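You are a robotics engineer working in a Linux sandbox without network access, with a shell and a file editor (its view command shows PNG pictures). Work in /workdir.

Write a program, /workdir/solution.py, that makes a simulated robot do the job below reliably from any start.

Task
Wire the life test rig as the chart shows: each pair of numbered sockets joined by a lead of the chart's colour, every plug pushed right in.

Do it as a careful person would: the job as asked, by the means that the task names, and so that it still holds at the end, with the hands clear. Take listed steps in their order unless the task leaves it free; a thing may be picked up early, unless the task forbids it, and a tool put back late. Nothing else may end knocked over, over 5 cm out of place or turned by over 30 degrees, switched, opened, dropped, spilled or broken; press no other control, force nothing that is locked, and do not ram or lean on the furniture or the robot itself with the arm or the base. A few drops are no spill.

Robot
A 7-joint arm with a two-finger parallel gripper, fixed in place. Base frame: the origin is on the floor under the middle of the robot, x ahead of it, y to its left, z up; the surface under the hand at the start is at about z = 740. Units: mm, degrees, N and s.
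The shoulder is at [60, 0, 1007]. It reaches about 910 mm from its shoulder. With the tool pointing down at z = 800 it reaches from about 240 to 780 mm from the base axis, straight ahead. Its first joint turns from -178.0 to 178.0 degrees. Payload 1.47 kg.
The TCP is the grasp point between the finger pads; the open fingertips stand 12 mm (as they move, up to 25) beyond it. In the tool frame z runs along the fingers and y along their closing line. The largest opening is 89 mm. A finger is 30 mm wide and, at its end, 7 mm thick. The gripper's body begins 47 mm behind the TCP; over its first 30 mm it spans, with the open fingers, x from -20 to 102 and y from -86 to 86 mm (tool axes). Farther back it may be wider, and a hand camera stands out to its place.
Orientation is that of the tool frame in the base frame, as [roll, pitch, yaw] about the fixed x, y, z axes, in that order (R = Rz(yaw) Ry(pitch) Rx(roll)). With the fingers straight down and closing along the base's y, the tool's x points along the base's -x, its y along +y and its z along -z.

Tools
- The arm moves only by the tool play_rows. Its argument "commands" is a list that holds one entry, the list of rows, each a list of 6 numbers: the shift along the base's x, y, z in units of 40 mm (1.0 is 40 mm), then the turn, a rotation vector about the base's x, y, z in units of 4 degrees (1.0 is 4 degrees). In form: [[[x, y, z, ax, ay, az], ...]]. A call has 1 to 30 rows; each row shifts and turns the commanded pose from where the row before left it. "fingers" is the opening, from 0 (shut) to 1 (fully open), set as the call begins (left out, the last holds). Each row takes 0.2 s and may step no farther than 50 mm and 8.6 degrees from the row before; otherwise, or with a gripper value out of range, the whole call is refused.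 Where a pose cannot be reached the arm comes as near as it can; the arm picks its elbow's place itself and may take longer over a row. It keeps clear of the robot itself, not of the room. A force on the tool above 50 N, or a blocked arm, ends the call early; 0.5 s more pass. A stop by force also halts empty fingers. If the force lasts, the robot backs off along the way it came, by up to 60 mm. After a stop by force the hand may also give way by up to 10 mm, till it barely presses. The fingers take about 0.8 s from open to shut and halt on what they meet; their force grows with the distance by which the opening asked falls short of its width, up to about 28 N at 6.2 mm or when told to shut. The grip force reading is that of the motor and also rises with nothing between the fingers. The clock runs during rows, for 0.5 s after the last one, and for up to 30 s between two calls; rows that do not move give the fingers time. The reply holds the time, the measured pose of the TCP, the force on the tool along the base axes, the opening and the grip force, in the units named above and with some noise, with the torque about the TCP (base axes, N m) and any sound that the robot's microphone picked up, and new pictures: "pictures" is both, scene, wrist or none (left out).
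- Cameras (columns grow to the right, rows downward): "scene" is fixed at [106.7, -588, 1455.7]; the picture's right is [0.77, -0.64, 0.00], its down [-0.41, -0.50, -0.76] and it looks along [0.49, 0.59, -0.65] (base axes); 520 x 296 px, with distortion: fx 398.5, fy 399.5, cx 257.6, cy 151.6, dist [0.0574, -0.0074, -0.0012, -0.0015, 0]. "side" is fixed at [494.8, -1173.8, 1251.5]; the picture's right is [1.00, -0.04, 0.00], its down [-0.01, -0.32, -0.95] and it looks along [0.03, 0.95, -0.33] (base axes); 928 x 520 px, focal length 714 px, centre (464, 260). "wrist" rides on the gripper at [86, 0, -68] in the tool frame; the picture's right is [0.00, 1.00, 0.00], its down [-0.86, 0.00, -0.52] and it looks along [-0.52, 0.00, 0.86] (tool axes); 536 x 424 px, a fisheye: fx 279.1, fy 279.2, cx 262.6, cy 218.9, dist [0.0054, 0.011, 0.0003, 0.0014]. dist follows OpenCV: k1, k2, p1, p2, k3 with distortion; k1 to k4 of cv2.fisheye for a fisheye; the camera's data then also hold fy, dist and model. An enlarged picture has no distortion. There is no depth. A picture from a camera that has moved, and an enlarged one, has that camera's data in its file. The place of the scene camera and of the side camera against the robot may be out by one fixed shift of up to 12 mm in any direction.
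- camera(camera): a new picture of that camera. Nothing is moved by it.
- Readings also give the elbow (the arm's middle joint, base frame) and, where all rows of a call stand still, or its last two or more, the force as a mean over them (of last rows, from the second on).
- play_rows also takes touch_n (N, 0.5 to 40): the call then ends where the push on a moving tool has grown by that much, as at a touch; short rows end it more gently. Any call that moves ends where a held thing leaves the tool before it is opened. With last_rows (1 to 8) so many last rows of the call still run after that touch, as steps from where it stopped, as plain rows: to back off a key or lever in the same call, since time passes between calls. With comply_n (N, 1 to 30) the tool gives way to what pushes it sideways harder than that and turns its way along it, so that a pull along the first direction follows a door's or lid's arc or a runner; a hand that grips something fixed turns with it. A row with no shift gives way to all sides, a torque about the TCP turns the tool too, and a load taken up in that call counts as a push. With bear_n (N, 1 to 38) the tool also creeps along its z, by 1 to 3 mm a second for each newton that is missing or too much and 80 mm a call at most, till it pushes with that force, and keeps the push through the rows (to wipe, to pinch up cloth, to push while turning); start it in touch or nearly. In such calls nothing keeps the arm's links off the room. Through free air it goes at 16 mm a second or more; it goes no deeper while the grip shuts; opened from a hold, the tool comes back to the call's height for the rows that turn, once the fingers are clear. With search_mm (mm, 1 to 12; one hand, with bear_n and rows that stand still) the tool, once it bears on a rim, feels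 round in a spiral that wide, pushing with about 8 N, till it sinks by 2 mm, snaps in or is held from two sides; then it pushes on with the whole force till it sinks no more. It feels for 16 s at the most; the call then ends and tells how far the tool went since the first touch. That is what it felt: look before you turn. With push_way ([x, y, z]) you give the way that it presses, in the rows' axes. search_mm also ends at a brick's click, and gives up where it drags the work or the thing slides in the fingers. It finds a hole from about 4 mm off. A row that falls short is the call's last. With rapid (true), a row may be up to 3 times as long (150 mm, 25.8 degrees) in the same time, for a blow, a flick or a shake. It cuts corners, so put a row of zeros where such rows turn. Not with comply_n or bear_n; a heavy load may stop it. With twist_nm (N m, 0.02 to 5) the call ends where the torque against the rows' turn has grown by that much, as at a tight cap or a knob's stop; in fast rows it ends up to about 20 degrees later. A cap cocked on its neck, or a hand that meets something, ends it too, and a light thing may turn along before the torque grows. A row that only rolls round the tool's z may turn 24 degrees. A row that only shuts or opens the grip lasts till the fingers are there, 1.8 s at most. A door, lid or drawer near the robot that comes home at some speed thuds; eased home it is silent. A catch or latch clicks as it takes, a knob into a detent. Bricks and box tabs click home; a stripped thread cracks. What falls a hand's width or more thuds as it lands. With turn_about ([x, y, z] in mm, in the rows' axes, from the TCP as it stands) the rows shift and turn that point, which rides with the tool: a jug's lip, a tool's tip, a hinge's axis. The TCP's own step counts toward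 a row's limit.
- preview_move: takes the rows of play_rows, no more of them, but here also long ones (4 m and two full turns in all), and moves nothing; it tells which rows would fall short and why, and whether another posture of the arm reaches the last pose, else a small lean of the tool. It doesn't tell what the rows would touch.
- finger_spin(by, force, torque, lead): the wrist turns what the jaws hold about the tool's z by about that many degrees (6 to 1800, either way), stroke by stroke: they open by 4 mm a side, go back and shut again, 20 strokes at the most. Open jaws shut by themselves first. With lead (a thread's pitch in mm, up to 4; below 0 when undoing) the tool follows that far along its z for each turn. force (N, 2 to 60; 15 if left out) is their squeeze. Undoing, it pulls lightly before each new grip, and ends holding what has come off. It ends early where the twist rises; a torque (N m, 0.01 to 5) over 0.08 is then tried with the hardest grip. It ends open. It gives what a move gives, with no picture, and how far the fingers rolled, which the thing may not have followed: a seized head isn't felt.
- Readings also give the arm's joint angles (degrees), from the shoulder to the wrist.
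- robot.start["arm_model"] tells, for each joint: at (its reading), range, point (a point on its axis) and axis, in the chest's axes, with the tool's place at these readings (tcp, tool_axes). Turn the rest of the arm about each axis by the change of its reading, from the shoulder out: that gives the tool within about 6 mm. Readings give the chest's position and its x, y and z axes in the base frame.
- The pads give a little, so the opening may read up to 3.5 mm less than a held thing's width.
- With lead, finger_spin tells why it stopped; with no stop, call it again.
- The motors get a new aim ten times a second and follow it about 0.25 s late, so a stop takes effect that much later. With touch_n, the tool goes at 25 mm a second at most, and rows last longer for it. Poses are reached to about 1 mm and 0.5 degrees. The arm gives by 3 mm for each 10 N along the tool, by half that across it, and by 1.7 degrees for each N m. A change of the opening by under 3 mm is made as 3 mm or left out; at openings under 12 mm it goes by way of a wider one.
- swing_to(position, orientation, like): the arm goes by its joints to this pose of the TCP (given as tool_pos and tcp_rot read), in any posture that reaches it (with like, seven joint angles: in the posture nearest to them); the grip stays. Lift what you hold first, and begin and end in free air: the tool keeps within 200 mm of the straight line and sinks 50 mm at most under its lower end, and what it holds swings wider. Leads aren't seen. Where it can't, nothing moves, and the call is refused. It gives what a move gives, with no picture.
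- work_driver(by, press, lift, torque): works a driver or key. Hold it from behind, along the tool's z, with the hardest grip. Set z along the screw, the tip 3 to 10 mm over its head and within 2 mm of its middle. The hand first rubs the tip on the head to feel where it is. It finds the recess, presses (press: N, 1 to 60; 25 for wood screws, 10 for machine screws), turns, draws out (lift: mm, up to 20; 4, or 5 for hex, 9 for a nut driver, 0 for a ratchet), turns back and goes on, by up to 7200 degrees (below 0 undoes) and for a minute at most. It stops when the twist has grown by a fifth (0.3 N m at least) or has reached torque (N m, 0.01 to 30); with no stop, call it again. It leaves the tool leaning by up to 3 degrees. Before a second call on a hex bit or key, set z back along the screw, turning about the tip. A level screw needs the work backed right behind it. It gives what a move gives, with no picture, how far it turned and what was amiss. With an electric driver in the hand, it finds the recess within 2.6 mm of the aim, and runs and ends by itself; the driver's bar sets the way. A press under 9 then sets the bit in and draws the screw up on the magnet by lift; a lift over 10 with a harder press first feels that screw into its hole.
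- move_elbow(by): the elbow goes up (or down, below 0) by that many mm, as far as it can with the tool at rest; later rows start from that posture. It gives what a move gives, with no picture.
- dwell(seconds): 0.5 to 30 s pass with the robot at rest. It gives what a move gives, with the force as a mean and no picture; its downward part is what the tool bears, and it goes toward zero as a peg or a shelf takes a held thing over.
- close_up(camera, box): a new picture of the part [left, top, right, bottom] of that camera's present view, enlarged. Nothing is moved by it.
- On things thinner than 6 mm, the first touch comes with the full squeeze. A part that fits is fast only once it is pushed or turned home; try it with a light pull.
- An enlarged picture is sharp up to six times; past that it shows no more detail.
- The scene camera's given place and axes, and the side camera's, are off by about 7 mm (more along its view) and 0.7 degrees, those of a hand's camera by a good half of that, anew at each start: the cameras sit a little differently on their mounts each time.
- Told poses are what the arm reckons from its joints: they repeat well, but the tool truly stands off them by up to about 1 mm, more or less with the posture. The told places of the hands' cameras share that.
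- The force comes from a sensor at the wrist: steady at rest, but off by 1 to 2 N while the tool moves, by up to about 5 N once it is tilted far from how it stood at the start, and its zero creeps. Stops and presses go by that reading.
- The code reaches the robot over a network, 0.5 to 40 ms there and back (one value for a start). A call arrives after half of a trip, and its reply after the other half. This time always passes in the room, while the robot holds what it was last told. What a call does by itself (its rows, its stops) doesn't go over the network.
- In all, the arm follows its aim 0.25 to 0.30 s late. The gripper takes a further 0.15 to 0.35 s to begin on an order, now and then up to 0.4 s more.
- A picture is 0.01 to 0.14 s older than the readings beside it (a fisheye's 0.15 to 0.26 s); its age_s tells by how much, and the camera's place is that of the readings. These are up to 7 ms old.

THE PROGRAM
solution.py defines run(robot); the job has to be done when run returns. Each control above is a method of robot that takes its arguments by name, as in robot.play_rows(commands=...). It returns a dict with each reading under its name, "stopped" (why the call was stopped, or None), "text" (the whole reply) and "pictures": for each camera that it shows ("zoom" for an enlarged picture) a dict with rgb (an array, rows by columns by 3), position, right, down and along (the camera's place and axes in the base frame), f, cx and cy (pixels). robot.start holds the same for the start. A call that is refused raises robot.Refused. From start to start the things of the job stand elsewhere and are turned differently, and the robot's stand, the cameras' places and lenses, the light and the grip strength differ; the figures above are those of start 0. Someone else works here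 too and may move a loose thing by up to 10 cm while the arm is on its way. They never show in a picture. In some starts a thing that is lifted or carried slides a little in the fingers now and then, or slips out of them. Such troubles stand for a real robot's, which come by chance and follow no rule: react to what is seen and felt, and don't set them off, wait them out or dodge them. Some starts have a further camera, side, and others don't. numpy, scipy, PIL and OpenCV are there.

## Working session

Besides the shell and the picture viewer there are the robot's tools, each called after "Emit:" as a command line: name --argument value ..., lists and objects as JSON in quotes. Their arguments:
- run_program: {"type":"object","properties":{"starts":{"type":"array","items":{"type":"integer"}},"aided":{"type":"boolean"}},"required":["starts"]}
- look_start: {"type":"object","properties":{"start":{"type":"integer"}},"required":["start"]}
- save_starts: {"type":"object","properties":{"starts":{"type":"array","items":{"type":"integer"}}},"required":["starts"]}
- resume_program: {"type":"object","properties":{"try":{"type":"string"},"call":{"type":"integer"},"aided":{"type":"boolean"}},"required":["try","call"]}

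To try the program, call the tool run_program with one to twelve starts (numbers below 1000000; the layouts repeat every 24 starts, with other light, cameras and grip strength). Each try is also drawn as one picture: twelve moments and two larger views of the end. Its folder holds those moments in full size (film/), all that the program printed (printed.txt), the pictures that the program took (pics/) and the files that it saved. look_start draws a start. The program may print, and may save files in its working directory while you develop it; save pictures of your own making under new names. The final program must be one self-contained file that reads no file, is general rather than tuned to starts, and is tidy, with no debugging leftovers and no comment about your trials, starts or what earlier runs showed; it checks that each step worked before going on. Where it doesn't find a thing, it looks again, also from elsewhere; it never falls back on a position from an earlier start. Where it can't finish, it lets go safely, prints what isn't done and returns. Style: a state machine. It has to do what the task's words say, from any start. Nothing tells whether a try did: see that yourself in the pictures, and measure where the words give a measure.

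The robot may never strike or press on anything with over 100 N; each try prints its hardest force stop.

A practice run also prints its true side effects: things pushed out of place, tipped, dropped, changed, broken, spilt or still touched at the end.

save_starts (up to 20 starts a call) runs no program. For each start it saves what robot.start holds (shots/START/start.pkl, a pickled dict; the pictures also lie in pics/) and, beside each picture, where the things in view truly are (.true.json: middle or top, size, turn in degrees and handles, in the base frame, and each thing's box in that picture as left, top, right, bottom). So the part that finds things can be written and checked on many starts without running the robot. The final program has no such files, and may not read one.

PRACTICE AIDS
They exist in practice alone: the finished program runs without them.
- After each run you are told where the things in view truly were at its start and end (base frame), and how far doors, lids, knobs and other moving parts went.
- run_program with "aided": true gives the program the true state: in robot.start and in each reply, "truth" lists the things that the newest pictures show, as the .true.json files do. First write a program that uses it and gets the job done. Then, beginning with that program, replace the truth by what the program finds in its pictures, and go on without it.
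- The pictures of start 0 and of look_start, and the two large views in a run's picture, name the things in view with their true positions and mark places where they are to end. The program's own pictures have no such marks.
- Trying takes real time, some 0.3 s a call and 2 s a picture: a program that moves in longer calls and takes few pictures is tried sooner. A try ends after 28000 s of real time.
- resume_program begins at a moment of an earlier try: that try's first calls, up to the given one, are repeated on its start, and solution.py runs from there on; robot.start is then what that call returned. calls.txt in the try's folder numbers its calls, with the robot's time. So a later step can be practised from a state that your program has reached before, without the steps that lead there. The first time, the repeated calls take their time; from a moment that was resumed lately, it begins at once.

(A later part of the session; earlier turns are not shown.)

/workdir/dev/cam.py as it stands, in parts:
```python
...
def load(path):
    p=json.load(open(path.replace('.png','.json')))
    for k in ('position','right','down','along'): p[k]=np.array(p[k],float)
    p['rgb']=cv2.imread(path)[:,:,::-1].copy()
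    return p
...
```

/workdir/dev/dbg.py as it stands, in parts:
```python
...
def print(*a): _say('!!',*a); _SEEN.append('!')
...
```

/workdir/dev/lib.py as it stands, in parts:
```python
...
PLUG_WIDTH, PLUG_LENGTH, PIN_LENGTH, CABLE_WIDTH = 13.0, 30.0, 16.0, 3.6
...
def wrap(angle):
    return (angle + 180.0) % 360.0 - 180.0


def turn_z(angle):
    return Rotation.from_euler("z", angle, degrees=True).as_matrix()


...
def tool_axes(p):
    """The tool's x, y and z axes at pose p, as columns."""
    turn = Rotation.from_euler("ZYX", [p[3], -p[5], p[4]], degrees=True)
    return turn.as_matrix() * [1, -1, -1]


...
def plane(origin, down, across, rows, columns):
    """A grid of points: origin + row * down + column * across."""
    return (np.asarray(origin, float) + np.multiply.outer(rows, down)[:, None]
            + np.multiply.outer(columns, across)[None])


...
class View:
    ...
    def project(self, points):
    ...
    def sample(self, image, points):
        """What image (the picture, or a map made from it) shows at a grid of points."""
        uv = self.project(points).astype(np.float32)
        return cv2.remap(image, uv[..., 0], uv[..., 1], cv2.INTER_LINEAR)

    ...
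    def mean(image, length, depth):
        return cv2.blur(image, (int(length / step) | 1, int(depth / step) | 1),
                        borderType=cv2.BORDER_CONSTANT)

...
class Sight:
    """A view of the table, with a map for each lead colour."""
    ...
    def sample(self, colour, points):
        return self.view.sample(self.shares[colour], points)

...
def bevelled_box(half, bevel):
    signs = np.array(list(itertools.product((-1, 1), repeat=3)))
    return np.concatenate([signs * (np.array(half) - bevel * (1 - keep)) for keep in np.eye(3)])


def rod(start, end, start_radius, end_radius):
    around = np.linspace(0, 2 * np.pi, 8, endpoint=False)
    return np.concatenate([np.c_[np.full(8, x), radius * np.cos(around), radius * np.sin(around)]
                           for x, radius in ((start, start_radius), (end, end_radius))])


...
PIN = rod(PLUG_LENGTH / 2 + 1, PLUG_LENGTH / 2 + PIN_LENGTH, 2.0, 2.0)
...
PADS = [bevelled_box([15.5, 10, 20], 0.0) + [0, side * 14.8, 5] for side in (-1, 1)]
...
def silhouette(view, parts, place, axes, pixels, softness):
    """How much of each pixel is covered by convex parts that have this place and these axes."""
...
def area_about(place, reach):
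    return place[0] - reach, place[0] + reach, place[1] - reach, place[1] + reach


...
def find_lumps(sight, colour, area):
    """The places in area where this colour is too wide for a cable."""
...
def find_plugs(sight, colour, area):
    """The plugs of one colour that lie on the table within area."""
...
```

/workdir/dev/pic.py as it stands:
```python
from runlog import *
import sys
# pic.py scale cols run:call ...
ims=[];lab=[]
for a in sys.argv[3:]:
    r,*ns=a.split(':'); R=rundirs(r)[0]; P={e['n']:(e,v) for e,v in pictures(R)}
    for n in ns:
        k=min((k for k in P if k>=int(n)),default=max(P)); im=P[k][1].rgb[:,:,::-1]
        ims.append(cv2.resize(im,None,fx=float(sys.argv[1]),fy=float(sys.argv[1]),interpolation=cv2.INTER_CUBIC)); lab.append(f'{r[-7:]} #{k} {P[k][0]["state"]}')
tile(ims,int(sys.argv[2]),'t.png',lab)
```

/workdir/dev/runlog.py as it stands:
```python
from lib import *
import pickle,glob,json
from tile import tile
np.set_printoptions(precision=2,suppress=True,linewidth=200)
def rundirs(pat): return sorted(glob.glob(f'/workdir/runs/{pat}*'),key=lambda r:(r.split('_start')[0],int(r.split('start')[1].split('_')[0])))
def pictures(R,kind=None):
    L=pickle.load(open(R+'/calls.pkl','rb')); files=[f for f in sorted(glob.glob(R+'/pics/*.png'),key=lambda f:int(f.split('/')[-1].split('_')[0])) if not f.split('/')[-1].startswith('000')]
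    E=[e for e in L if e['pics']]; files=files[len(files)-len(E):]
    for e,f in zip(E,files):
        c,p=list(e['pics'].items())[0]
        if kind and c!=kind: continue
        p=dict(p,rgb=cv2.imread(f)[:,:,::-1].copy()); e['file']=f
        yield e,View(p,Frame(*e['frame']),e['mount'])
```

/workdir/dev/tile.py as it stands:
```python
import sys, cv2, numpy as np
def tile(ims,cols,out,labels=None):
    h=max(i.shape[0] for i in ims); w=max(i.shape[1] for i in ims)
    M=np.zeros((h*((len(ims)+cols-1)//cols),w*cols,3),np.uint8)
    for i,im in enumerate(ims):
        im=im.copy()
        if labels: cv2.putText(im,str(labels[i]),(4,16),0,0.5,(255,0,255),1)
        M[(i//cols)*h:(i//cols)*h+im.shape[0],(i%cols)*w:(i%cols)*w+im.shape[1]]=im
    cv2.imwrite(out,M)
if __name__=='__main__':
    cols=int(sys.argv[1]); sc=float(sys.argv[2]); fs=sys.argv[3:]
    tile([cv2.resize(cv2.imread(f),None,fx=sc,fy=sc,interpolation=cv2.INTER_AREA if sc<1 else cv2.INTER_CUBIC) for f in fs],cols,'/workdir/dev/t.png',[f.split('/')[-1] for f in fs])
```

View /workdir/dev/t.png

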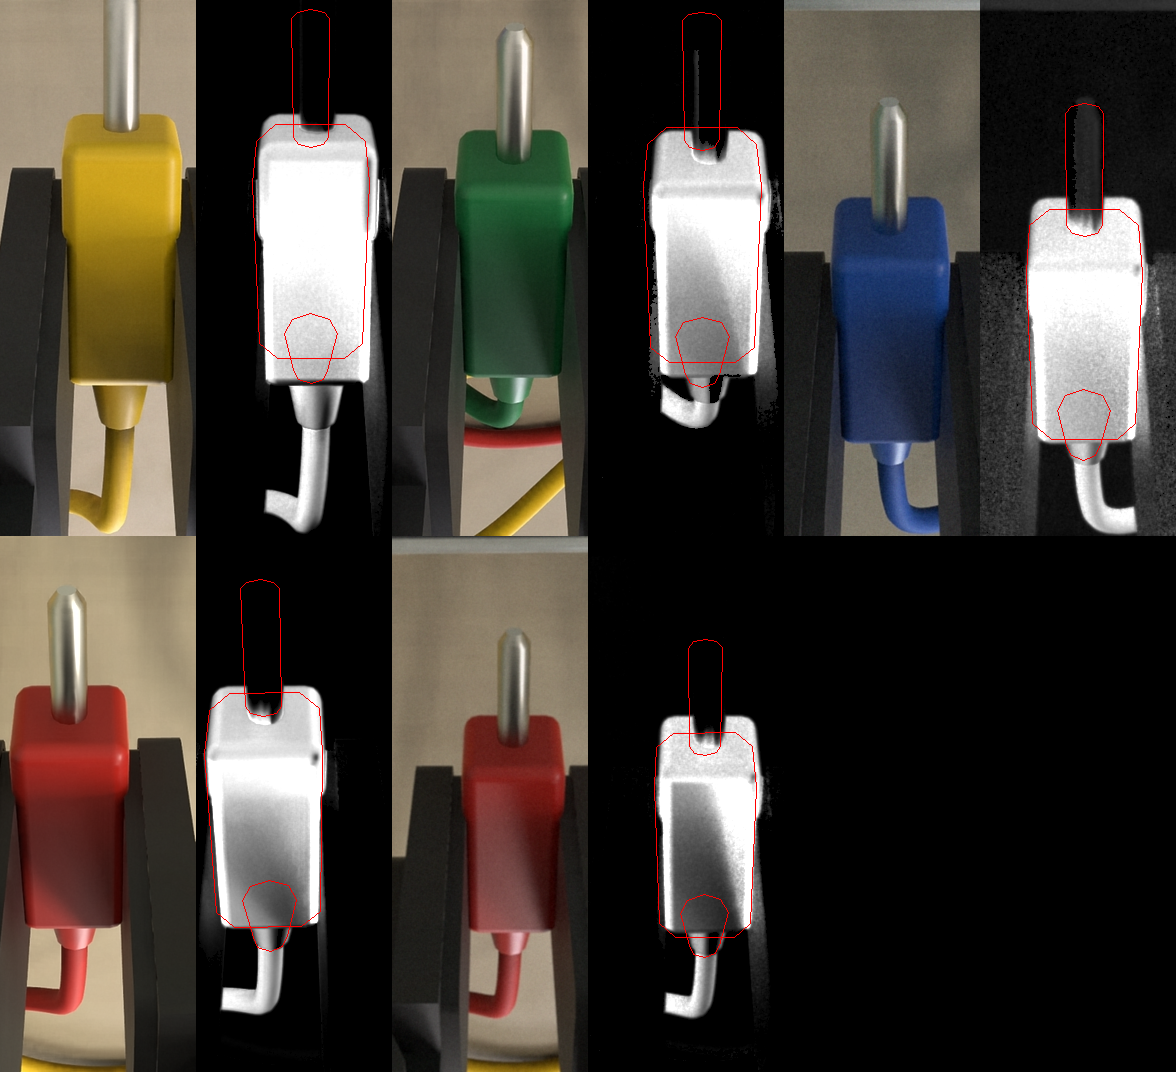

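```bash
cd /workdir/dev; cat > h2.py <<'E'
from runlog import *
import sys
Z=pickle.load(open('zooms.pkl','rb'))
B=bevelled_box([15,6.5,6.5],float(sys.argv[1]))
def fit(sight, colour, hand, grip):
    view, share, axes = sight.view, sight.shares[colour], tool_axes(hand)
    plateau = cv2.dilate(cv2.GaussianBlur(share, (0, 0), 2), np.ones((15, 15), np.uint8))
    rows, columns = np.mgrid[0:share.shape[0]:2, share.shape[1] // 4:share.shape[1] * 3 // 4:3]
    pixels = np.c_[columns.ravel(), rows.ravel()]
    seen = np.minimum(share / np.maximum(plateau, 0.4), 1)[rows, columns].ravel()
    def cover(x, softness):
        place = hand[:3] + axes @ (grip + [x[0],x[1], -15*np.sin(np.radians(x[2]))])
        t=axes@Rotation.from_euler('y',-x[2],degrees=True).as_matrix()
        return (silhouette(view, [B], place, t, pixels, softness) * (1 - silhouette(view, [PIN], place, t, pixels, softness)))
    shift, weight = np.zeros(3), 1.0
    for softness in (12.0, 4.0, 2.5):
        shift = least_squares(lambda x: np.r_[(cover(x, softness) - seen) * weight,x[2]*(softness>5)], shift, loss="soft_l1",x_scale=[1,1,4],
                              f_scale=0.3, xtol=1e-4, max_nfev=15).x
        tail = rod(-40, 2 - PLUG_LENGTH / 2, 3.8, 3.8) + grip + [shift[0], 0, -2]
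        weight = 1 - silhouette(view, [*PADS, tail], hand[:3] + axes[:, 1] * shift[1], axes, pixels, 1.0)
    nearby = cover(shift, 16.0)
    misfit = (((cover(shift, 2.5) - seen) * weight) ** 2 * (nearby > 0.05)).sum() / max(nearby.sum(), 1.0)
    return shift,misfit
res=[]
for o in Z:
    s,m=fit(Sight(o['view'],o['table']),o['colour'],o['hand'],o['grip'])
    res.append({k:v for k,v in o.items() if k!='view'}|dict(fit=s,misfit=m))
pickle.dump(res,open('h2.pkl','wb'))
E
time python3 h2.py 1.5; cat > h3.py <<'E'
from runlog import *
res=pickle.load(open('h2.pkl','rb'))
for run in sorted({r['run'] for r in res}):
    g=[r for r in res if r['run']==run]
    print(run,'ok:',' '.join(f"{r['colour'][0]}{r['fit'][2]:.0f}" for r in g if r['snap']),'| bad:',' '.join(f"{r['colour'][0]}{r['fit'][2]:.0f}({r['n']})" for r in g if not r['snap'] and r['search']))
ok=[r for r in res if r['snap'] and not r['run'].startswith('024')]
F=np.array([r['fit'] for r in ok]); print(F.mean(0),F.std(0),max(r['misfit'] for r in ok))
E
python3 h3.py
```

```text
023_start11 ok: y0 r0 r-0 y-1 y1 r-0 r0 y1 y1 r1 r1 g1 g1 b1 b2 | bad: y-2(49)
023_start12 ok: y0 y0 r-1 r-0 y2 y1 r0 r0 y-1 y1 r0 r0 g0 g0 b1 b1 | bad: 
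023_start13 ok: y-1 y0 r-1 r-0 y0 y0 r-0 r0 y0 y1 r1 r0 g0 g1 b1 b1 | bad: 
023_start14 ok: y-2 y-2 r-1 r-1 y-2 y0 r-2 r1 r-0 r1 y1 y0 g-0 g1 b1 b1 | bad: 
023_start15 ok: y-0 y-1 r-2 r-1 y-0 y-0 r-1 r-1 y-0 y0 r-0 r-0 g0 g-0 b1 b1 | bad: 
023_start16 ok: y-0 y0 r-1 r-0 y0 y0 r0 r0 r0 r0 y0 y1 g-0 g0 b1 b1 | bad: 
023_start17 ok: y0 y0 r-0 y-0 y0 r0 y1 y1 r-1 r-2 g1 g1 b2 b1 | bad: r-2(109) r-3(255)
023_start5 ok: y-0 y0 r-1 r-1 y-0 y1 r-0 r0 y0 y1 r-0 r-0 g0 g1 b1 b2 | bad: 
023_start6 ok: y-1 y-1 r-1 r-1 y-0 y-0 r-1 r-1 y0 y0 r-0 r-0 g-0 g0 b0 b1 | bad: 
023_start7 ok: y-1 y-0 r-1 r-1 y-0 y-0 r-1 r-1 y2 y1 r0 r-0 g1 g0 b1 b3 | bad: 
023_start8 ok: y1 y-0 r-0 r-0 y0 y0 r-1 r0 r0 r0 y1 y0 g-0 g0 b1 b1 | bad: 
023_start9 ok: y1 y0 r-4 r0 y1 y1 r-2 r1 y1 y1 r1 r1 b2 b2 g1 g1 | bad: 
024_start0 ok: y-1 y-0 r-2 r-1 r0 r-1 g-1 g0 g0 | bad: r12(152) r10(187) r8(306) y10(471) y11(805)
024_start10 ok: y0 y0 r-0 r1 y10 y1 r-0 r2 b1 b3 | bad: y3(74) y13(137) y12(172) y14(206) y13(318) r11(429) r12(465) r8(499) r11(534) r14(571) y10(699) b23(1134) b8(1254) b52(1283)
024_start18 ok: y1 y1 r-1 r0 y0 y1 r1 r1 y1 r4 r1 b2 b2 | bad: y-2(286) g10(382) g13(418) g15(479) g14(514) r14(648)
024_start19 ok: y1 y0 r0 r1 y-0 y-1 y1 y1 r1 r4 b1 b2 | bad: r5(200) r9(263) r10(318) r-10(707)
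024_start20 ok: y0 y0 r-0 y0 y1 r1 r1 y-1 y1 r-6 r1 b2 b2 b3 b3 | bad: r-7(105) y7(197)
024_start22 ok: y0 r-0 y0 y1 r-1 r0 r2 r2 b-0 b-2 g-2 g0 g1 g1 | bad: y7(95) y10(130) y12(164) y12(199) y12(234) r9(436) r-2(950) g-5(1425) g4(1561)
024_start23 ok: y-0 y-0 r-0 r-0 r0 r1 y0 g1 g1 b1 b2 | bad: y11(282) y8(318) y15(436) y7(471) y14(507) r4(589)
024_start7 ok: y-1 y-0 r-1 r-1 y-0 y1 r0 r-2 r0 r-0 g1 g1 b1 b3 | bad: y6(310) y4(361) y5(389) r-7(464)
[0.94 0.4  0.15] [0.72 0.21 0.87] 0.03864099718370337
real	1m40.013s
user	3m18.101s
sys	0m0.763s
```

```bash
cd /workdir/dev; cat > d21.py <<'E'
from runlog import *
import sys,re
ims=[];lab=[];seen=set()
for R in rundirs('024'):
    T=open(R+'/trace.txt').read().split('\n')
    bad=[int(re.match(r'#\d+-(\d+)',T[i-1])[1]) for i,l in enumerate(T) if l.startswith('!! look_closely')]
    for e,v in pictures(R):
        if e['n'] in bad:
            h=e['hold']; key=(R,h['colour'],tuple(np.round(h['place'][:2]/25)))
            if key in seen: continue
            seen.add(key)
            s=Sight(v,e['job']['table']); a=area_about(h['place'],15)
            l=find_lumps(s,h['colour'],a); P=find_plugs(s,h['colour'],a)
            u,w=v.project(h['place']).astype(int)
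            im=cv2.getRectSubPix(v.rgb[:,:,::-1].copy(),(150,150),(float(u),float(w)))
            ims.append(cv2.resize(im,(270,270),interpolation=cv2.INTER_CUBIC)); lab.append(f'{R[-2:]} #{e["n"]} L{len(l)} '+' '.join(f'c{p.clutter} dh{wrap(p.heading-h["heading"]):.0f}' for p in P))
tile(ims[:30],6,'t.png',lab); print(len(ims))
E
python3 d21.py
```

```text
12
```

View /workdir/dev/t.png

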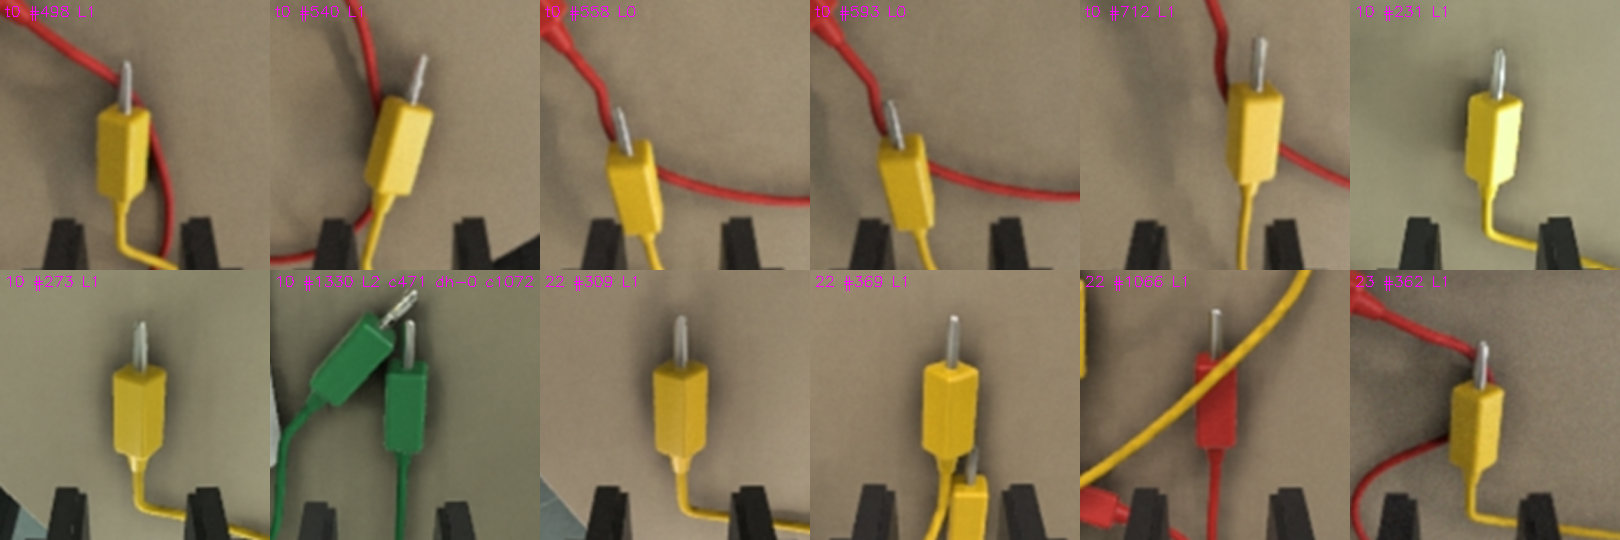

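```bash
cd /workdir/runs; cat 024*/trace.txt | grep '^!!' | sed -E 's/(red|yellow|green|blue)/C/; s/[0-9]+/N/g' | cut -c1-90 | sort | uniq -c | sort -rn; for r in 024*; do echo $r $(grep -B1 "fingers didn't" $r/trace.txt | grep grasp\ w | awk '{print $1,$4,$5}') '| under:' $(grep -B1 "something is under" $r/trace.txt | grep grasp\ w | awk '{print $1,$5}'); done
```

```text
     46 !! insert: the pin doesn't find socket N
     43 !! carry_lead: stopped in row N: the held thing left the tool
     29 !! carry_lead: the lead has caught on something or left the fingers
     28 !! find_other_hold: no C lead is seen that can be taken
     21 !! look_closely: the C plug can't be taken where it was seen
     14 !! grasp: the fingers didn't close on just the C lead
     13 !! grasp: something is under the fingers
     10 !! bring_plug: stopped in row N: the held thing left the tool
      9 !! find_other_hold: stopped in row N: the force on the tool passed its limit at N N (the r
      8 !! bring_plug: the plug has slid in the fingers
      5 !! push_home: the arm fell short
      3 !! recover: the arm fell short
      2 !! Not done: C N-N, red N-N, yellow N-N, green N-N, blue N-N#N-N t=N find_rig 
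      2 !! Not done: C N-N#N-N t=N find_rig 
      1 !! recover: stopped in row N: the force on the tool passed its limit at N N (the readings 
      1 !! put_down: stopped in row N: the held thing left the tool; the commanded pose is now the
      1 !! carry_lead: the arm fell short
      1 !! bring_plug: stopped in row N: the held thing left the tool; the commanded pose is now t
      1 !! Not done: C N-N, yellow N-N, yellow N-N, blue N-N#N-N t=N find_rig 
      1 !! Not done: C N-N, yellow N-N, red N-N#N-N t=N find_rig 
      1 !! Not done: C N-N, yellow N-N
      1 !! Not done: C N-N, green N-N#N-N t=N find_rig 
024_start0 #333-335 w=16.5 z=26.0 #611-613 w=17.2 z=29.7 | under: #213-214 z=37.5 #993-997 z=38.0 #1146-1150 z=38.0
024_start10 #1186-1188 w=16.8 z=25.5 #1205-1207 w=17.2 z=25.6 | under: #828-829 z=34.9 #907-908 z=38.8
024_start18 #597-599 w=0.0 z=37.6 #858-860 w=17.1 z=25.9 #880-882 w=17.1 z=25.6 | under: #676-677 z=31.3
024_start19 | under: #289-290 z=41.5 #871-874 z=32.7
024_start20 | under: #529-530 z=30.9 #589-590 z=31.7 #607-608 z=31.7
024_start22 #608-610 w=16.4 z=25.4 #654-656 w=17.6 z=26.3 #1103-1107 w=18.7 z=26.4 #1457-1459 w=18.0 z=25.7 #1509-1511 w=18.0 z=28.6 | under:
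024_start23 #646-648 w=18.0 z=25.9 #667-669 w=17.6 z=25.6 | under: #344-345 z=39.1 #380-381 z=39.2
024_start7 | under:
```

```bash
cd /workdir/dev; cat > d22.py <<'E'
from runlog import *
import sys,re
ims=[];lab=[];seen=set()
for R in rundirs(sys.argv[1]):
    T=open(R+'/trace.txt').read().split('\n')
    bad={int(re.match(r'#(\d+)',T[i-1])[1])-1:T[i-1].split()[3]+' '+T[i-1].split()[4] for i,l in enumerate(T) if l.startswith('!! grasp')}
    for e,v in pictures(R):
        if e['n'] in bad and e['state']=='look_closely':
            h=e['hold']; key=(R,h['colour'],tuple(np.round(h['place'][:2]/25)))
            if key in seen: continue
            seen.add(key)
            u,w=v.project(h['place']).astype(int)
            im=cv2.getRectSubPix(v.rgb[:,:,::-1].copy(),(150,150),(float(u),float(w)))
            ims.append(cv2.resize(im,(250,250),interpolation=cv2.INTER_CUBIC)); lab.append(f'{R[-2:]} #{e["n"]} '+bad[e['n']])
tile(ims[:24],6,'t.png',lab); print(len(ims))
E
python3 d22.py 024
```

```text
17
```

View /workdir/dev/t.png

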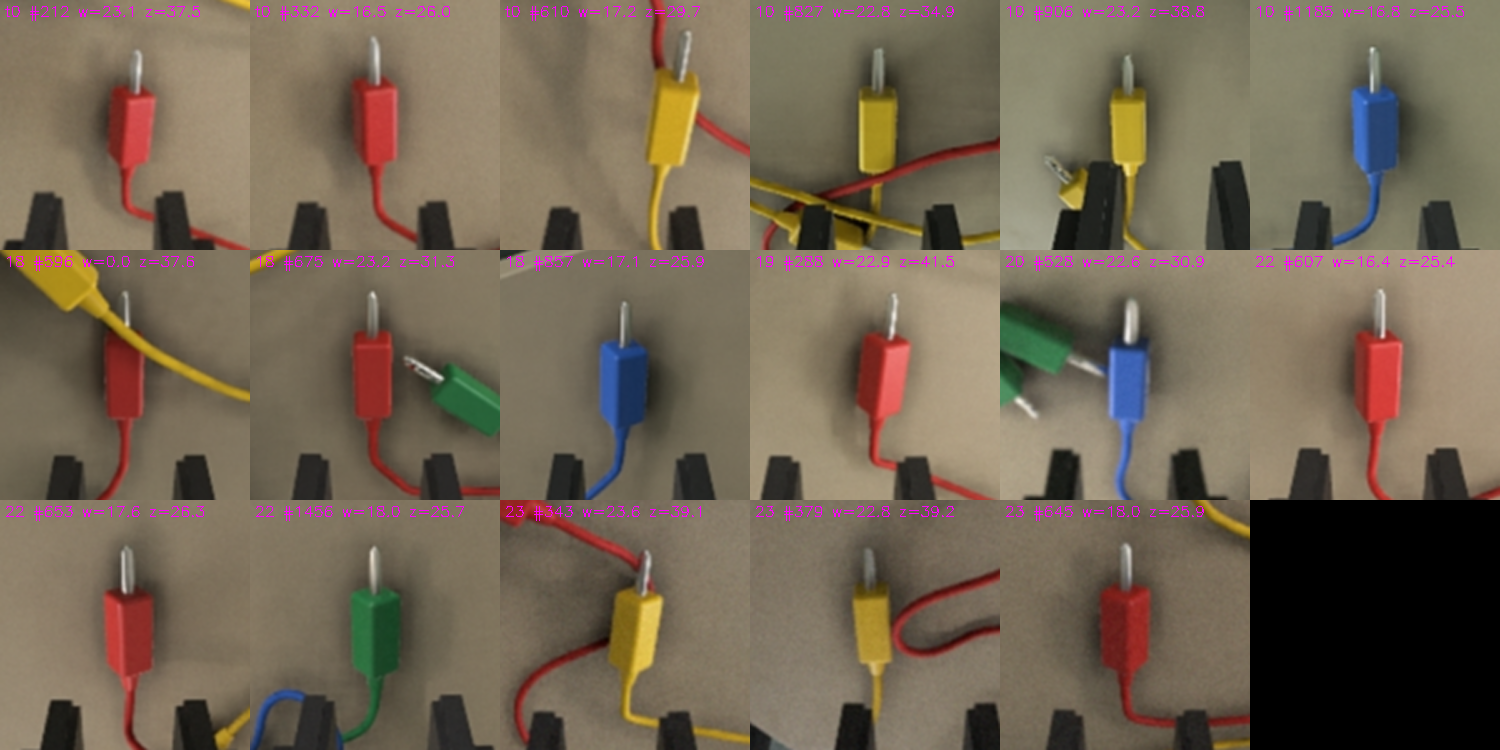

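```bash
cd /workdir/runs; grep -B4 -h "fell short" 024*/trace.txt | cut -c1-170 | head -60; echo; grep -B3 -A1 -h "passed its limit at" 024_start22/trace.txt | cut -c1-200 | head -12;  grep -B2 -h "passed its limit at" 024_start20/trace.txt | cut -c1-200 | head -12
```

```text
#851-853 t=2163 put_down 
#854-859 t=2173 survey gaps 8:3.0 13:1.0
#860-864 t=2180 inspect_plug gaps 8:3.0
#865-883 t=2200 push_home 8 at [ 0.5  2.1  0.6  0.1  0.2 -0.5] Fmax -37
!! push_home: the arm fell short
--
#945-951 t=2301 choose_link ('red', 3, 7) plug [259.2 -34.7] h=98 d=1.2 clut=0 top=True roll=0.0
#952-954 t=2310 look_closely ('red', 3, 7) plug [259.6 -36.6] h=98 d=1.2 clut=0 top=False roll=-2.0
#955-957 t=2315 grasp w=13.2 z=26.5 J [  4   2 -95]
#958-959 t=2334 carry_lead 
!! carry_lead: the arm fell short
--
#1569-1571 t=3533 put_down 
#1572-1578 t=3546 survey gaps 1:-0.5 3:1.5 4:8.0 5:0.0 6:0.0 7:0.5 8:0.0 9:0.0 11:1.0
#1579-1583 t=3554 inspect_plug gaps 4:8.5
#1584-1601 t=3573 push_home 4 at [ 0.6  0.3  0.7  0.9 -0.9 -0.6] Fmax -43
!! push_home: the arm fell short
#1602-1603 t=3577 recover 
!! recover: the arm fell short
#1604-1605 t=3579 recover 
#1606-1611 t=3588 survey gaps 1:-0.5 3:1.5 4:2.0 5:0.0 6:0.0 7:0.0 8:0.0 9:0.0 11:2.0
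#1612-1616 t=3596 inspect_plug gaps 4:6.0
#1617-1634 t=3614 push_home 4 at [ 0.3  1.   0.2  1.  -1.1 -0.5] Fmax -42
!! push_home: the arm fell short
#1635-1636 t=3619 recover 
!! recover: the arm fell short
--
#1639-1644 t=3631 survey gaps 1:0.5 3:1.5 4:9.0 5:1.0 6:0.5 7:1.5 8:1.0 9:0.5 11:2.0
#1645-1649 t=3641 inspect_plug gaps 4:7.5
   #1651 in row 3: the held thing left the tool; the commanded pose is  | None  [-1.6, 0.7, 2.5]
#1650-1667 t=3659 push_home 4 at [ 0.4  0.1  0.3  0.8 -0.8 -0.3] Fmax -42
!! push_home: the arm fell short
--
#1670-1671 t=3665 recover 
#1672-1677 t=3674 survey gaps 1:0.0 3:1.0 4:7.0 5:0.5 6:0.5 7:0.5 8:0.0 9:0.0 11:1.0
#1678-1682 t=3683 inspect_plug gaps 4:6.0
#1683-1700 t=3701 push_home 4 at [ 0.7  0.7 -0.   1.4 -1.2 -0.4] Fmax -43
!! push_home: the arm fell short
#1701-1702 t=3705 recover 
!! recover: the arm fell short

   #1651 in row 3: the held thing left the tool; the commanded pose is  | None  [-1.6, 0.7, 2.5]
#1650-1667 t=3659 push_home 4 at [ 0.4  0.1  0.3  0.8 -0.8 -0.3] Fmax -42
!! push_home: the arm fell short
   #1669 in row 4: the force on the tool passed its limit at 68 N (the  | None  [-1.7, 0.6, 2.5]
#1668-1669 t=3662 recover 
!! recover: stopped in row 4: the force on the tool passed its limit at 68 N (the readings are from after the stop); the commanded pose is now the measured one
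#1670-1671 t=3665 recover 
#669-675 t=1405 survey gaps 1:1.5 3:2.0 4:1.0 6:1.5 7:1.5 8:2.5 9:1.0 10:0.5 11:0.5 12:1.5 13:1.0 14:1.0 15:1.5 16:1.5
#676-682 t=1415 choose_link 
   #683 in row 17: the force on the tool passed its limit at 65 N (the | None  [0.1, -6.3, 2.2]
#683-683 t=1420 find_other_hold 
!! find_other_hold: stopped in row 17: the force on the tool passed its limit at 65 N (the readings are from after the stop); the commanded pose is now the measured one
--
#686-692 t=1433 survey gaps 1:1.5 3:2.0 4:1.5 6:2.0 7:2.0 8:2.0 9:1.5 10:1.5 11:1.5 12:2.0 13:1.5 14:1.5 15:2.0 16:1.5
#693-698 t=1442 choose_link 
   #699 in row 18: the force on the tool passed its limit at 62 N (the | None  [0.2, -1.1, -0.1]
#699-699 t=1447 find_other_hold 
!! find_other_hold: stopped in row 18: the force on the tool passed its limit at 62 N (the readings are from after the stop); the commanded pose is now the measured one
--
```

```bash
cd /workdir/dev; cat > d23.py <<'E'
from runlog import *
import sys
for a in sys.argv[1:]:
    r,lo,hi=a.split(':'); L=pickle.load(open(rundirs(r)[0]+'/calls.pkl','rb'))
    for e in L:
        if int(lo)<=e['n']<=int(hi) and not e['pics']:
            y=e['reply']; F=np.array(y['ft_force'])@turn_z(e['frame'][1])
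            print(e['n'],e['state'][:8],e['call'][:5],len(e['kw'].get('commands',[[]])[0]),{k:round(v,2) for k,v in e['kw'].items() if k in('fingers','touch_n')},e['hand'].round(0),'F',F.round(0),'w',y['width'],'g',y['grip_force'],(y['stopped'] or '')[:60],np.round(y['joint angles']).astype(int) if 0 else '')
    print()
E
python3 d23.py 024_start22:1584:1605 024_start22:1650:1652 024_start22:1666:1671 024_start10:957:961 024_start20:681:684; python3 - <<'E'
import pickle
L=pickle.load(open('/workdir/runs/024_start10/calls.pkl','rb'))
for e in L:
    if e['n'] in(958,959): print(e['reply']['text'][:700])
E
python3 pic.py 1.2 3 024_start22:1583:1649 024_start20:675
```

```text
1584 push_hom play_ 4 {} [-59. 189.  69.   0.  -0.  -0.] F [-1.  1.  2.] w 22.3 g 0.0  
1585 push_hom play_ 3 {'fingers': 0.09} [-59. 189.  39.   0.  -0.  -0.] F [-1.  1.  2.] w 8.8 g 0.1  
1586 push_hom play_ 3 {} [-59. 189.  39.   0.  -0.  -0.] F [-1.  0.  2.] w 8.8 g 0.0  
1587 push_hom play_ 2 {} [-53. 189.  39.   0.  -0.  -0.] F [-2.  1.  2.] w 8.8 g 0.1  
1588 push_hom play_ 2 {} [-51. 189.  39.   0.  -0.  -0.] F [-2.  0.  2.] w 8.8 g 0.0  
1589 push_hom play_ 2 {} [-49. 189.  39.   0.  -0.  -0.] F [-1.  1.  2.] w 8.8 g 0.0  
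1590 push_hom play_ 2 {} [-46. 189.  40.   0.   0.   0.] F [-4.  1.  3.] w 8.8 g 0.1  
1591 push_hom play_ 2 {} [-45. 189.  39.   0.   0.   0.] F [-9.  0.  4.] w 8.8 g 0.0  
1592 push_hom play_ 2 {} [-45. 189.  39.   0.   0.  -0.] F [-12.   1.   5.] w 8.8 g 0.0  
1593 push_hom play_ 2 {} [-45. 189.  39.   0.  -0.  -1.] F [-16.   1.   4.] w 8.8 g 0.1  
1594 push_hom play_ 2 {} [-45. 189.  39.   0.  -0.  -0.] F [-19.   0.   5.] w 8.8 g 0.1  
1595 push_hom play_ 2 {} [-45. 189.  39.   0.  -0.  -1.] F [-23.   1.   4.] w 8.8 g 0.1  
1596 push_hom play_ 2 {} [-45. 189.  39.   1.  -1.  -1.] F [-27.   1.   5.] w 8.8 g 0.1  
1597 push_hom play_ 2 {} [-45. 189.  39.   1.  -1.  -0.] F [-31.   1.   6.] w 8.8 g 0.0  
1598 push_hom play_ 2 {} [-45. 189.  39.   1.  -1.  -0.] F [-35.   0.   6.] w 8.8 g 0.0  
1599 push_hom play_ 2 {} [-45. 189.  39.   1.  -1.  -1.] F [-39.  -0.   7.] w 8.8 g 0.0  
1600 push_hom play_ 2 {} [-44. 189.  39.   1.  -1.  -0.] F [-41.   0.   6.] w 8.8 g 0.1  
1601 push_hom play_ 2 {} [-44. 189.  40.   1.  -1.  -1.] F [-43.   1.   8.] w 8.8 g 0.0  
1602 recover play_ 3 {'fingers': 0.26} [-44. 189.  40.   1.  -1.  -1.] F [-41.   5.   2.] w 22.3 g 0.0  
1603 recover play_ 10 {} [-45. 191.  38.   1.  -1.  -0.] F [-2.  1.  2.] w 22.9 g 0.0  
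1604 recover play_ 3 {'fingers': 0.26} [-16. 189. 211.  -0.   1.   4.] F [-2.  1.  2.] w 22.9 g 0.0  
1605 recover play_ 2 {} [-16. 189. 211.  -0.   1.   4.] F [-2.  0.  3.] w 22.9 g 0.1  

1650 push_hom play_ 4 {} [-60. 190.  69.   0.   0.  -0.] F [-2.  1.  2.] w 23.2 g 0.0  
1651 push_hom play_ 3 {'fingers': 0.09} [-59. 190.  38.   0.  -0.  -0.] F [-2.  1.  2.] w 7.6 g 0.1 stopped in row 3: the held thing left the tool; the commande 
1652 push_hom play_ 4 {} [-59. 190.  38.   0.   0.  -0.] F [-2.  1.  2.] w 7.6 g 0.1  

1666 push_hom play_ 2 {} [-45. 189.  39.   1.  -1.  -1.] F [-41.   1.   6.] w 7.6 g 0.6  
1667 push_hom play_ 2 {} [-45. 189.  39.   1.  -1.  -0.] F [-42.   3.   6.] w 7.6 g 0.2  
1668 recover play_ 3 {'fingers': 0.26} [-45. 189.  39.   1.  -1.  -0.] F [-41.   6.   2.] w 22.0 g 0.1  
1669 recover play_ 10 {} [-44. 191.  38.   1.  -1.  -0.] F [-2.  1.  2.] w 22.9 g 0.1 stopped in row 4: the force on the tool passed its limit at  
1670 recover play_ 3 {'fingers': 0.26} [-20. 188.  68.  -1.   0.   2.] F [-2.  1.  3.] w 22.9 g 0.0  
1671 recover play_ 8 {} [-20. 188.  68.  -0.   0.   2.] F [-2.  1.  3.] w 22.9 g 0.0  

957 grasp play_ 4 {'fingers': 0.0} [260. -42.  26.  98.  -2.  -0.] F [-0.  2. -1.] w 13.2 g 28.0  
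958 carry_le play_ 21 {'touch_n': 10} [260. -42.  26.  98.  -2.  -0.] F [ 1.  1. -1.] w 12.8 g 27.9  
959 carry_le play_ 28 {} [260. -42. 430.  98. -26.  -3.] F [ 1.  1. -1.] w 13.2 g 28.8  
960 put_down play_ 30 {} [118. 112. 430.  21. -16.  -1.] F [ 0.  1. -1.] w 12.8 g 27.7  
961 put_down play_ 2 {} [260. -43.  90.  98.  -4.  -1.] F [-0.  1. -0.] w 12.8 g 28.2  

681 choose_l play_ 4 {'fingers': 1.0} [101. 226. 211.   0.  -0.  16.] F [ 0. -1.  0.] w 88.9 g 0.0  
683 find_oth play_ 17 {} [101. 226. 211.   0.  -0.  16.] F [-0. -6.  2.] w 88.9 g 0.1 stopped in row 17: the force on the tool passed its limit at 
684 recover play_ 3 {'fingers': 1.0} [-265.  466.  179.   -3.    3.    2.] F [ 0. -1. -0.] w 88.5 g 0.0  

time_s: 2331.3
tool_pos: [751.8, 59.3, 1169.6]
tcp_rot: [154.3, 2.5, 100.7]
ft_force: [0.6, 1.4, -1.2]
wrist_torque: [-0.19, 0.01, -0.09]
width: 12.8
grip_force: 27.9
joint angles: [2.4, 29.4, 4.1, 53.0, -2.2, 71.9, -95.5]
elbow: [248.8, 12.1, 1237.0]
joints allow a turn about the tool's z of: [280.0, -80.0]
chest position: [-0.1, 0.2, 1006.9]
chest axes: [[1.0, 0.0, 0.0], [0.0, 1.0, 0.0], [0.0, 0.0, 1.0]]
time_s: 2334.2
tool_pos: [602.1, 205.7, 1169.4]
tcp_rot: [164.4, 1.4, 24.3]
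ft_force: [0.7, 1.3, -1.0]
wrist_torque: [-0.25, 0.07, -0.01]
width: 13.2
grip_force: 28.8
joint angles: [30.3, 39.6, -7.0, 27.0, -12.3, 114.7, -4.7]
elbow: [259.0, 109.1, 1200.0]
out of reach, approached as far as the arm can: row 12 (row 12: the arm is stretched; short by 10.0 mm and 4.0 degrees)
joints allow a turn about the tool's z of: [190.0, -170.0]
chest position: [-0.1, 0.2, 1006.9]
chest axes: [[1.0, 0.0, 0.0], [0.0, 1.0, 0.0], [0.0, 0.0, 1.0]]
```

View /workdir/dev/t.png

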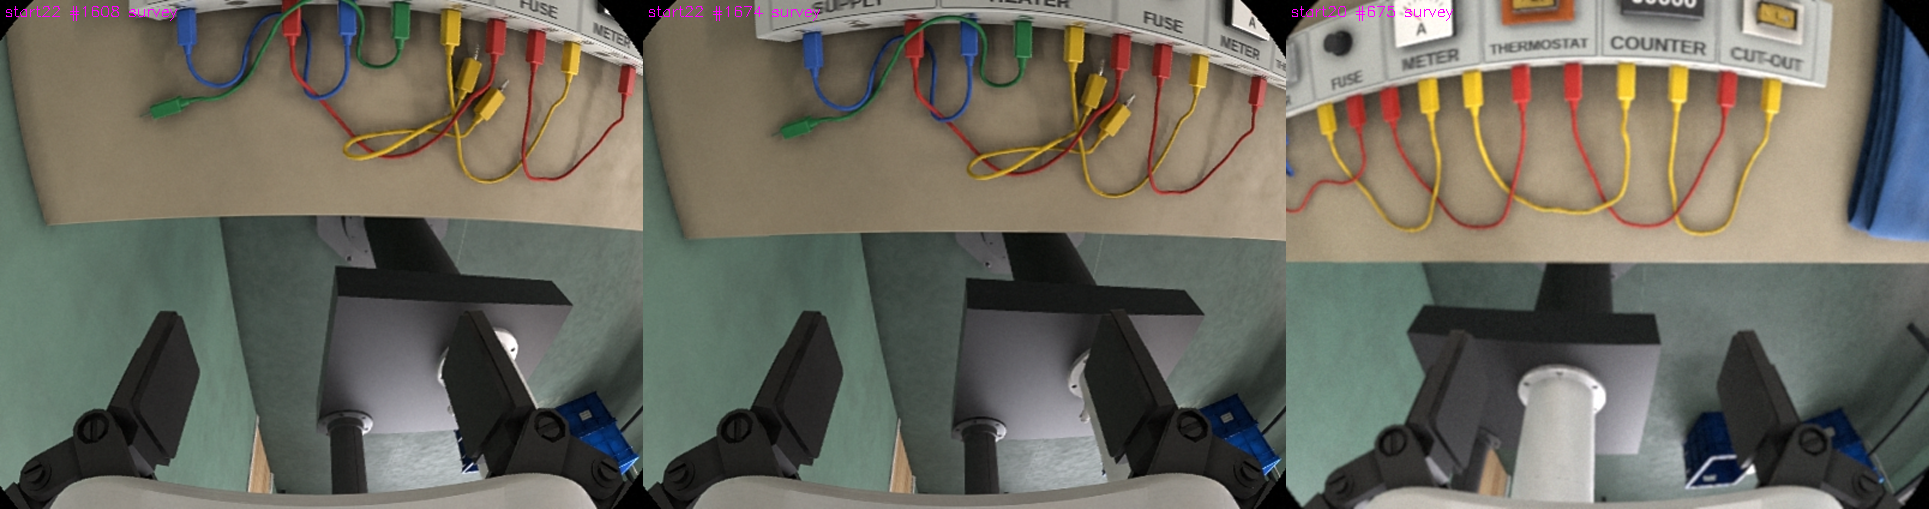

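```bash
cd /workdir/dev; cat > d24.py <<'E'
from runlog import *
import sys,re
ims=[];lab=[]
for R in rundirs(sys.argv[1]):
    T=open(R+'/trace.txt').read().split('\n'); P={e['n']:(e,v) for e,v in pictures(R)}; seen=set()
    for i,l in enumerate(T):
        if l.startswith('!! find_other_hold') and (c:=l.split()[3]) not in seen:
            seen.add(c); a,b=map(int,re.match(r'#(\d+)-(\d+)',T[i-1]).groups())
            sv=[k for k in P if k<a and P[k][0]['state']=='survey'][-2:]; ch=[k for k in P if k<a and P[k][0]['state']=='choose_link'][-2:]
            xs,ys=np.arange(330,-270,-1.4),np.arange(560,-480,-1.4); pts=plane([0,0,6],[1,0,0],[0,1,0],xs,ys)
            vs=[P[k][1] for k in sv+ch]; best=np.argmin([np.linalg.norm(pts-v.place,axis=-1) for v in vs],0)
            im=np.choose(best[...,None],[v.sample(v.rgb,pts) for v in vs])[:,:,::-1].copy()
            for k in P:
                if a<=k<=b: q=P[k][1].place; cv2.drawMarker(im,(int((560-q[1])/1.4),int((330-q[0])/1.4)),(255,0,255))
            ims.append(im); lab.append(f'{R[-2:]} #{a}-{b} {P[ch[-1]][0]["job"]["link"]}')
tile(ims[:9],3 if len(ims)>6 else 2,'t.png',lab); print(len(ims))
E
python3 d24.py 024
```

```text
7
```

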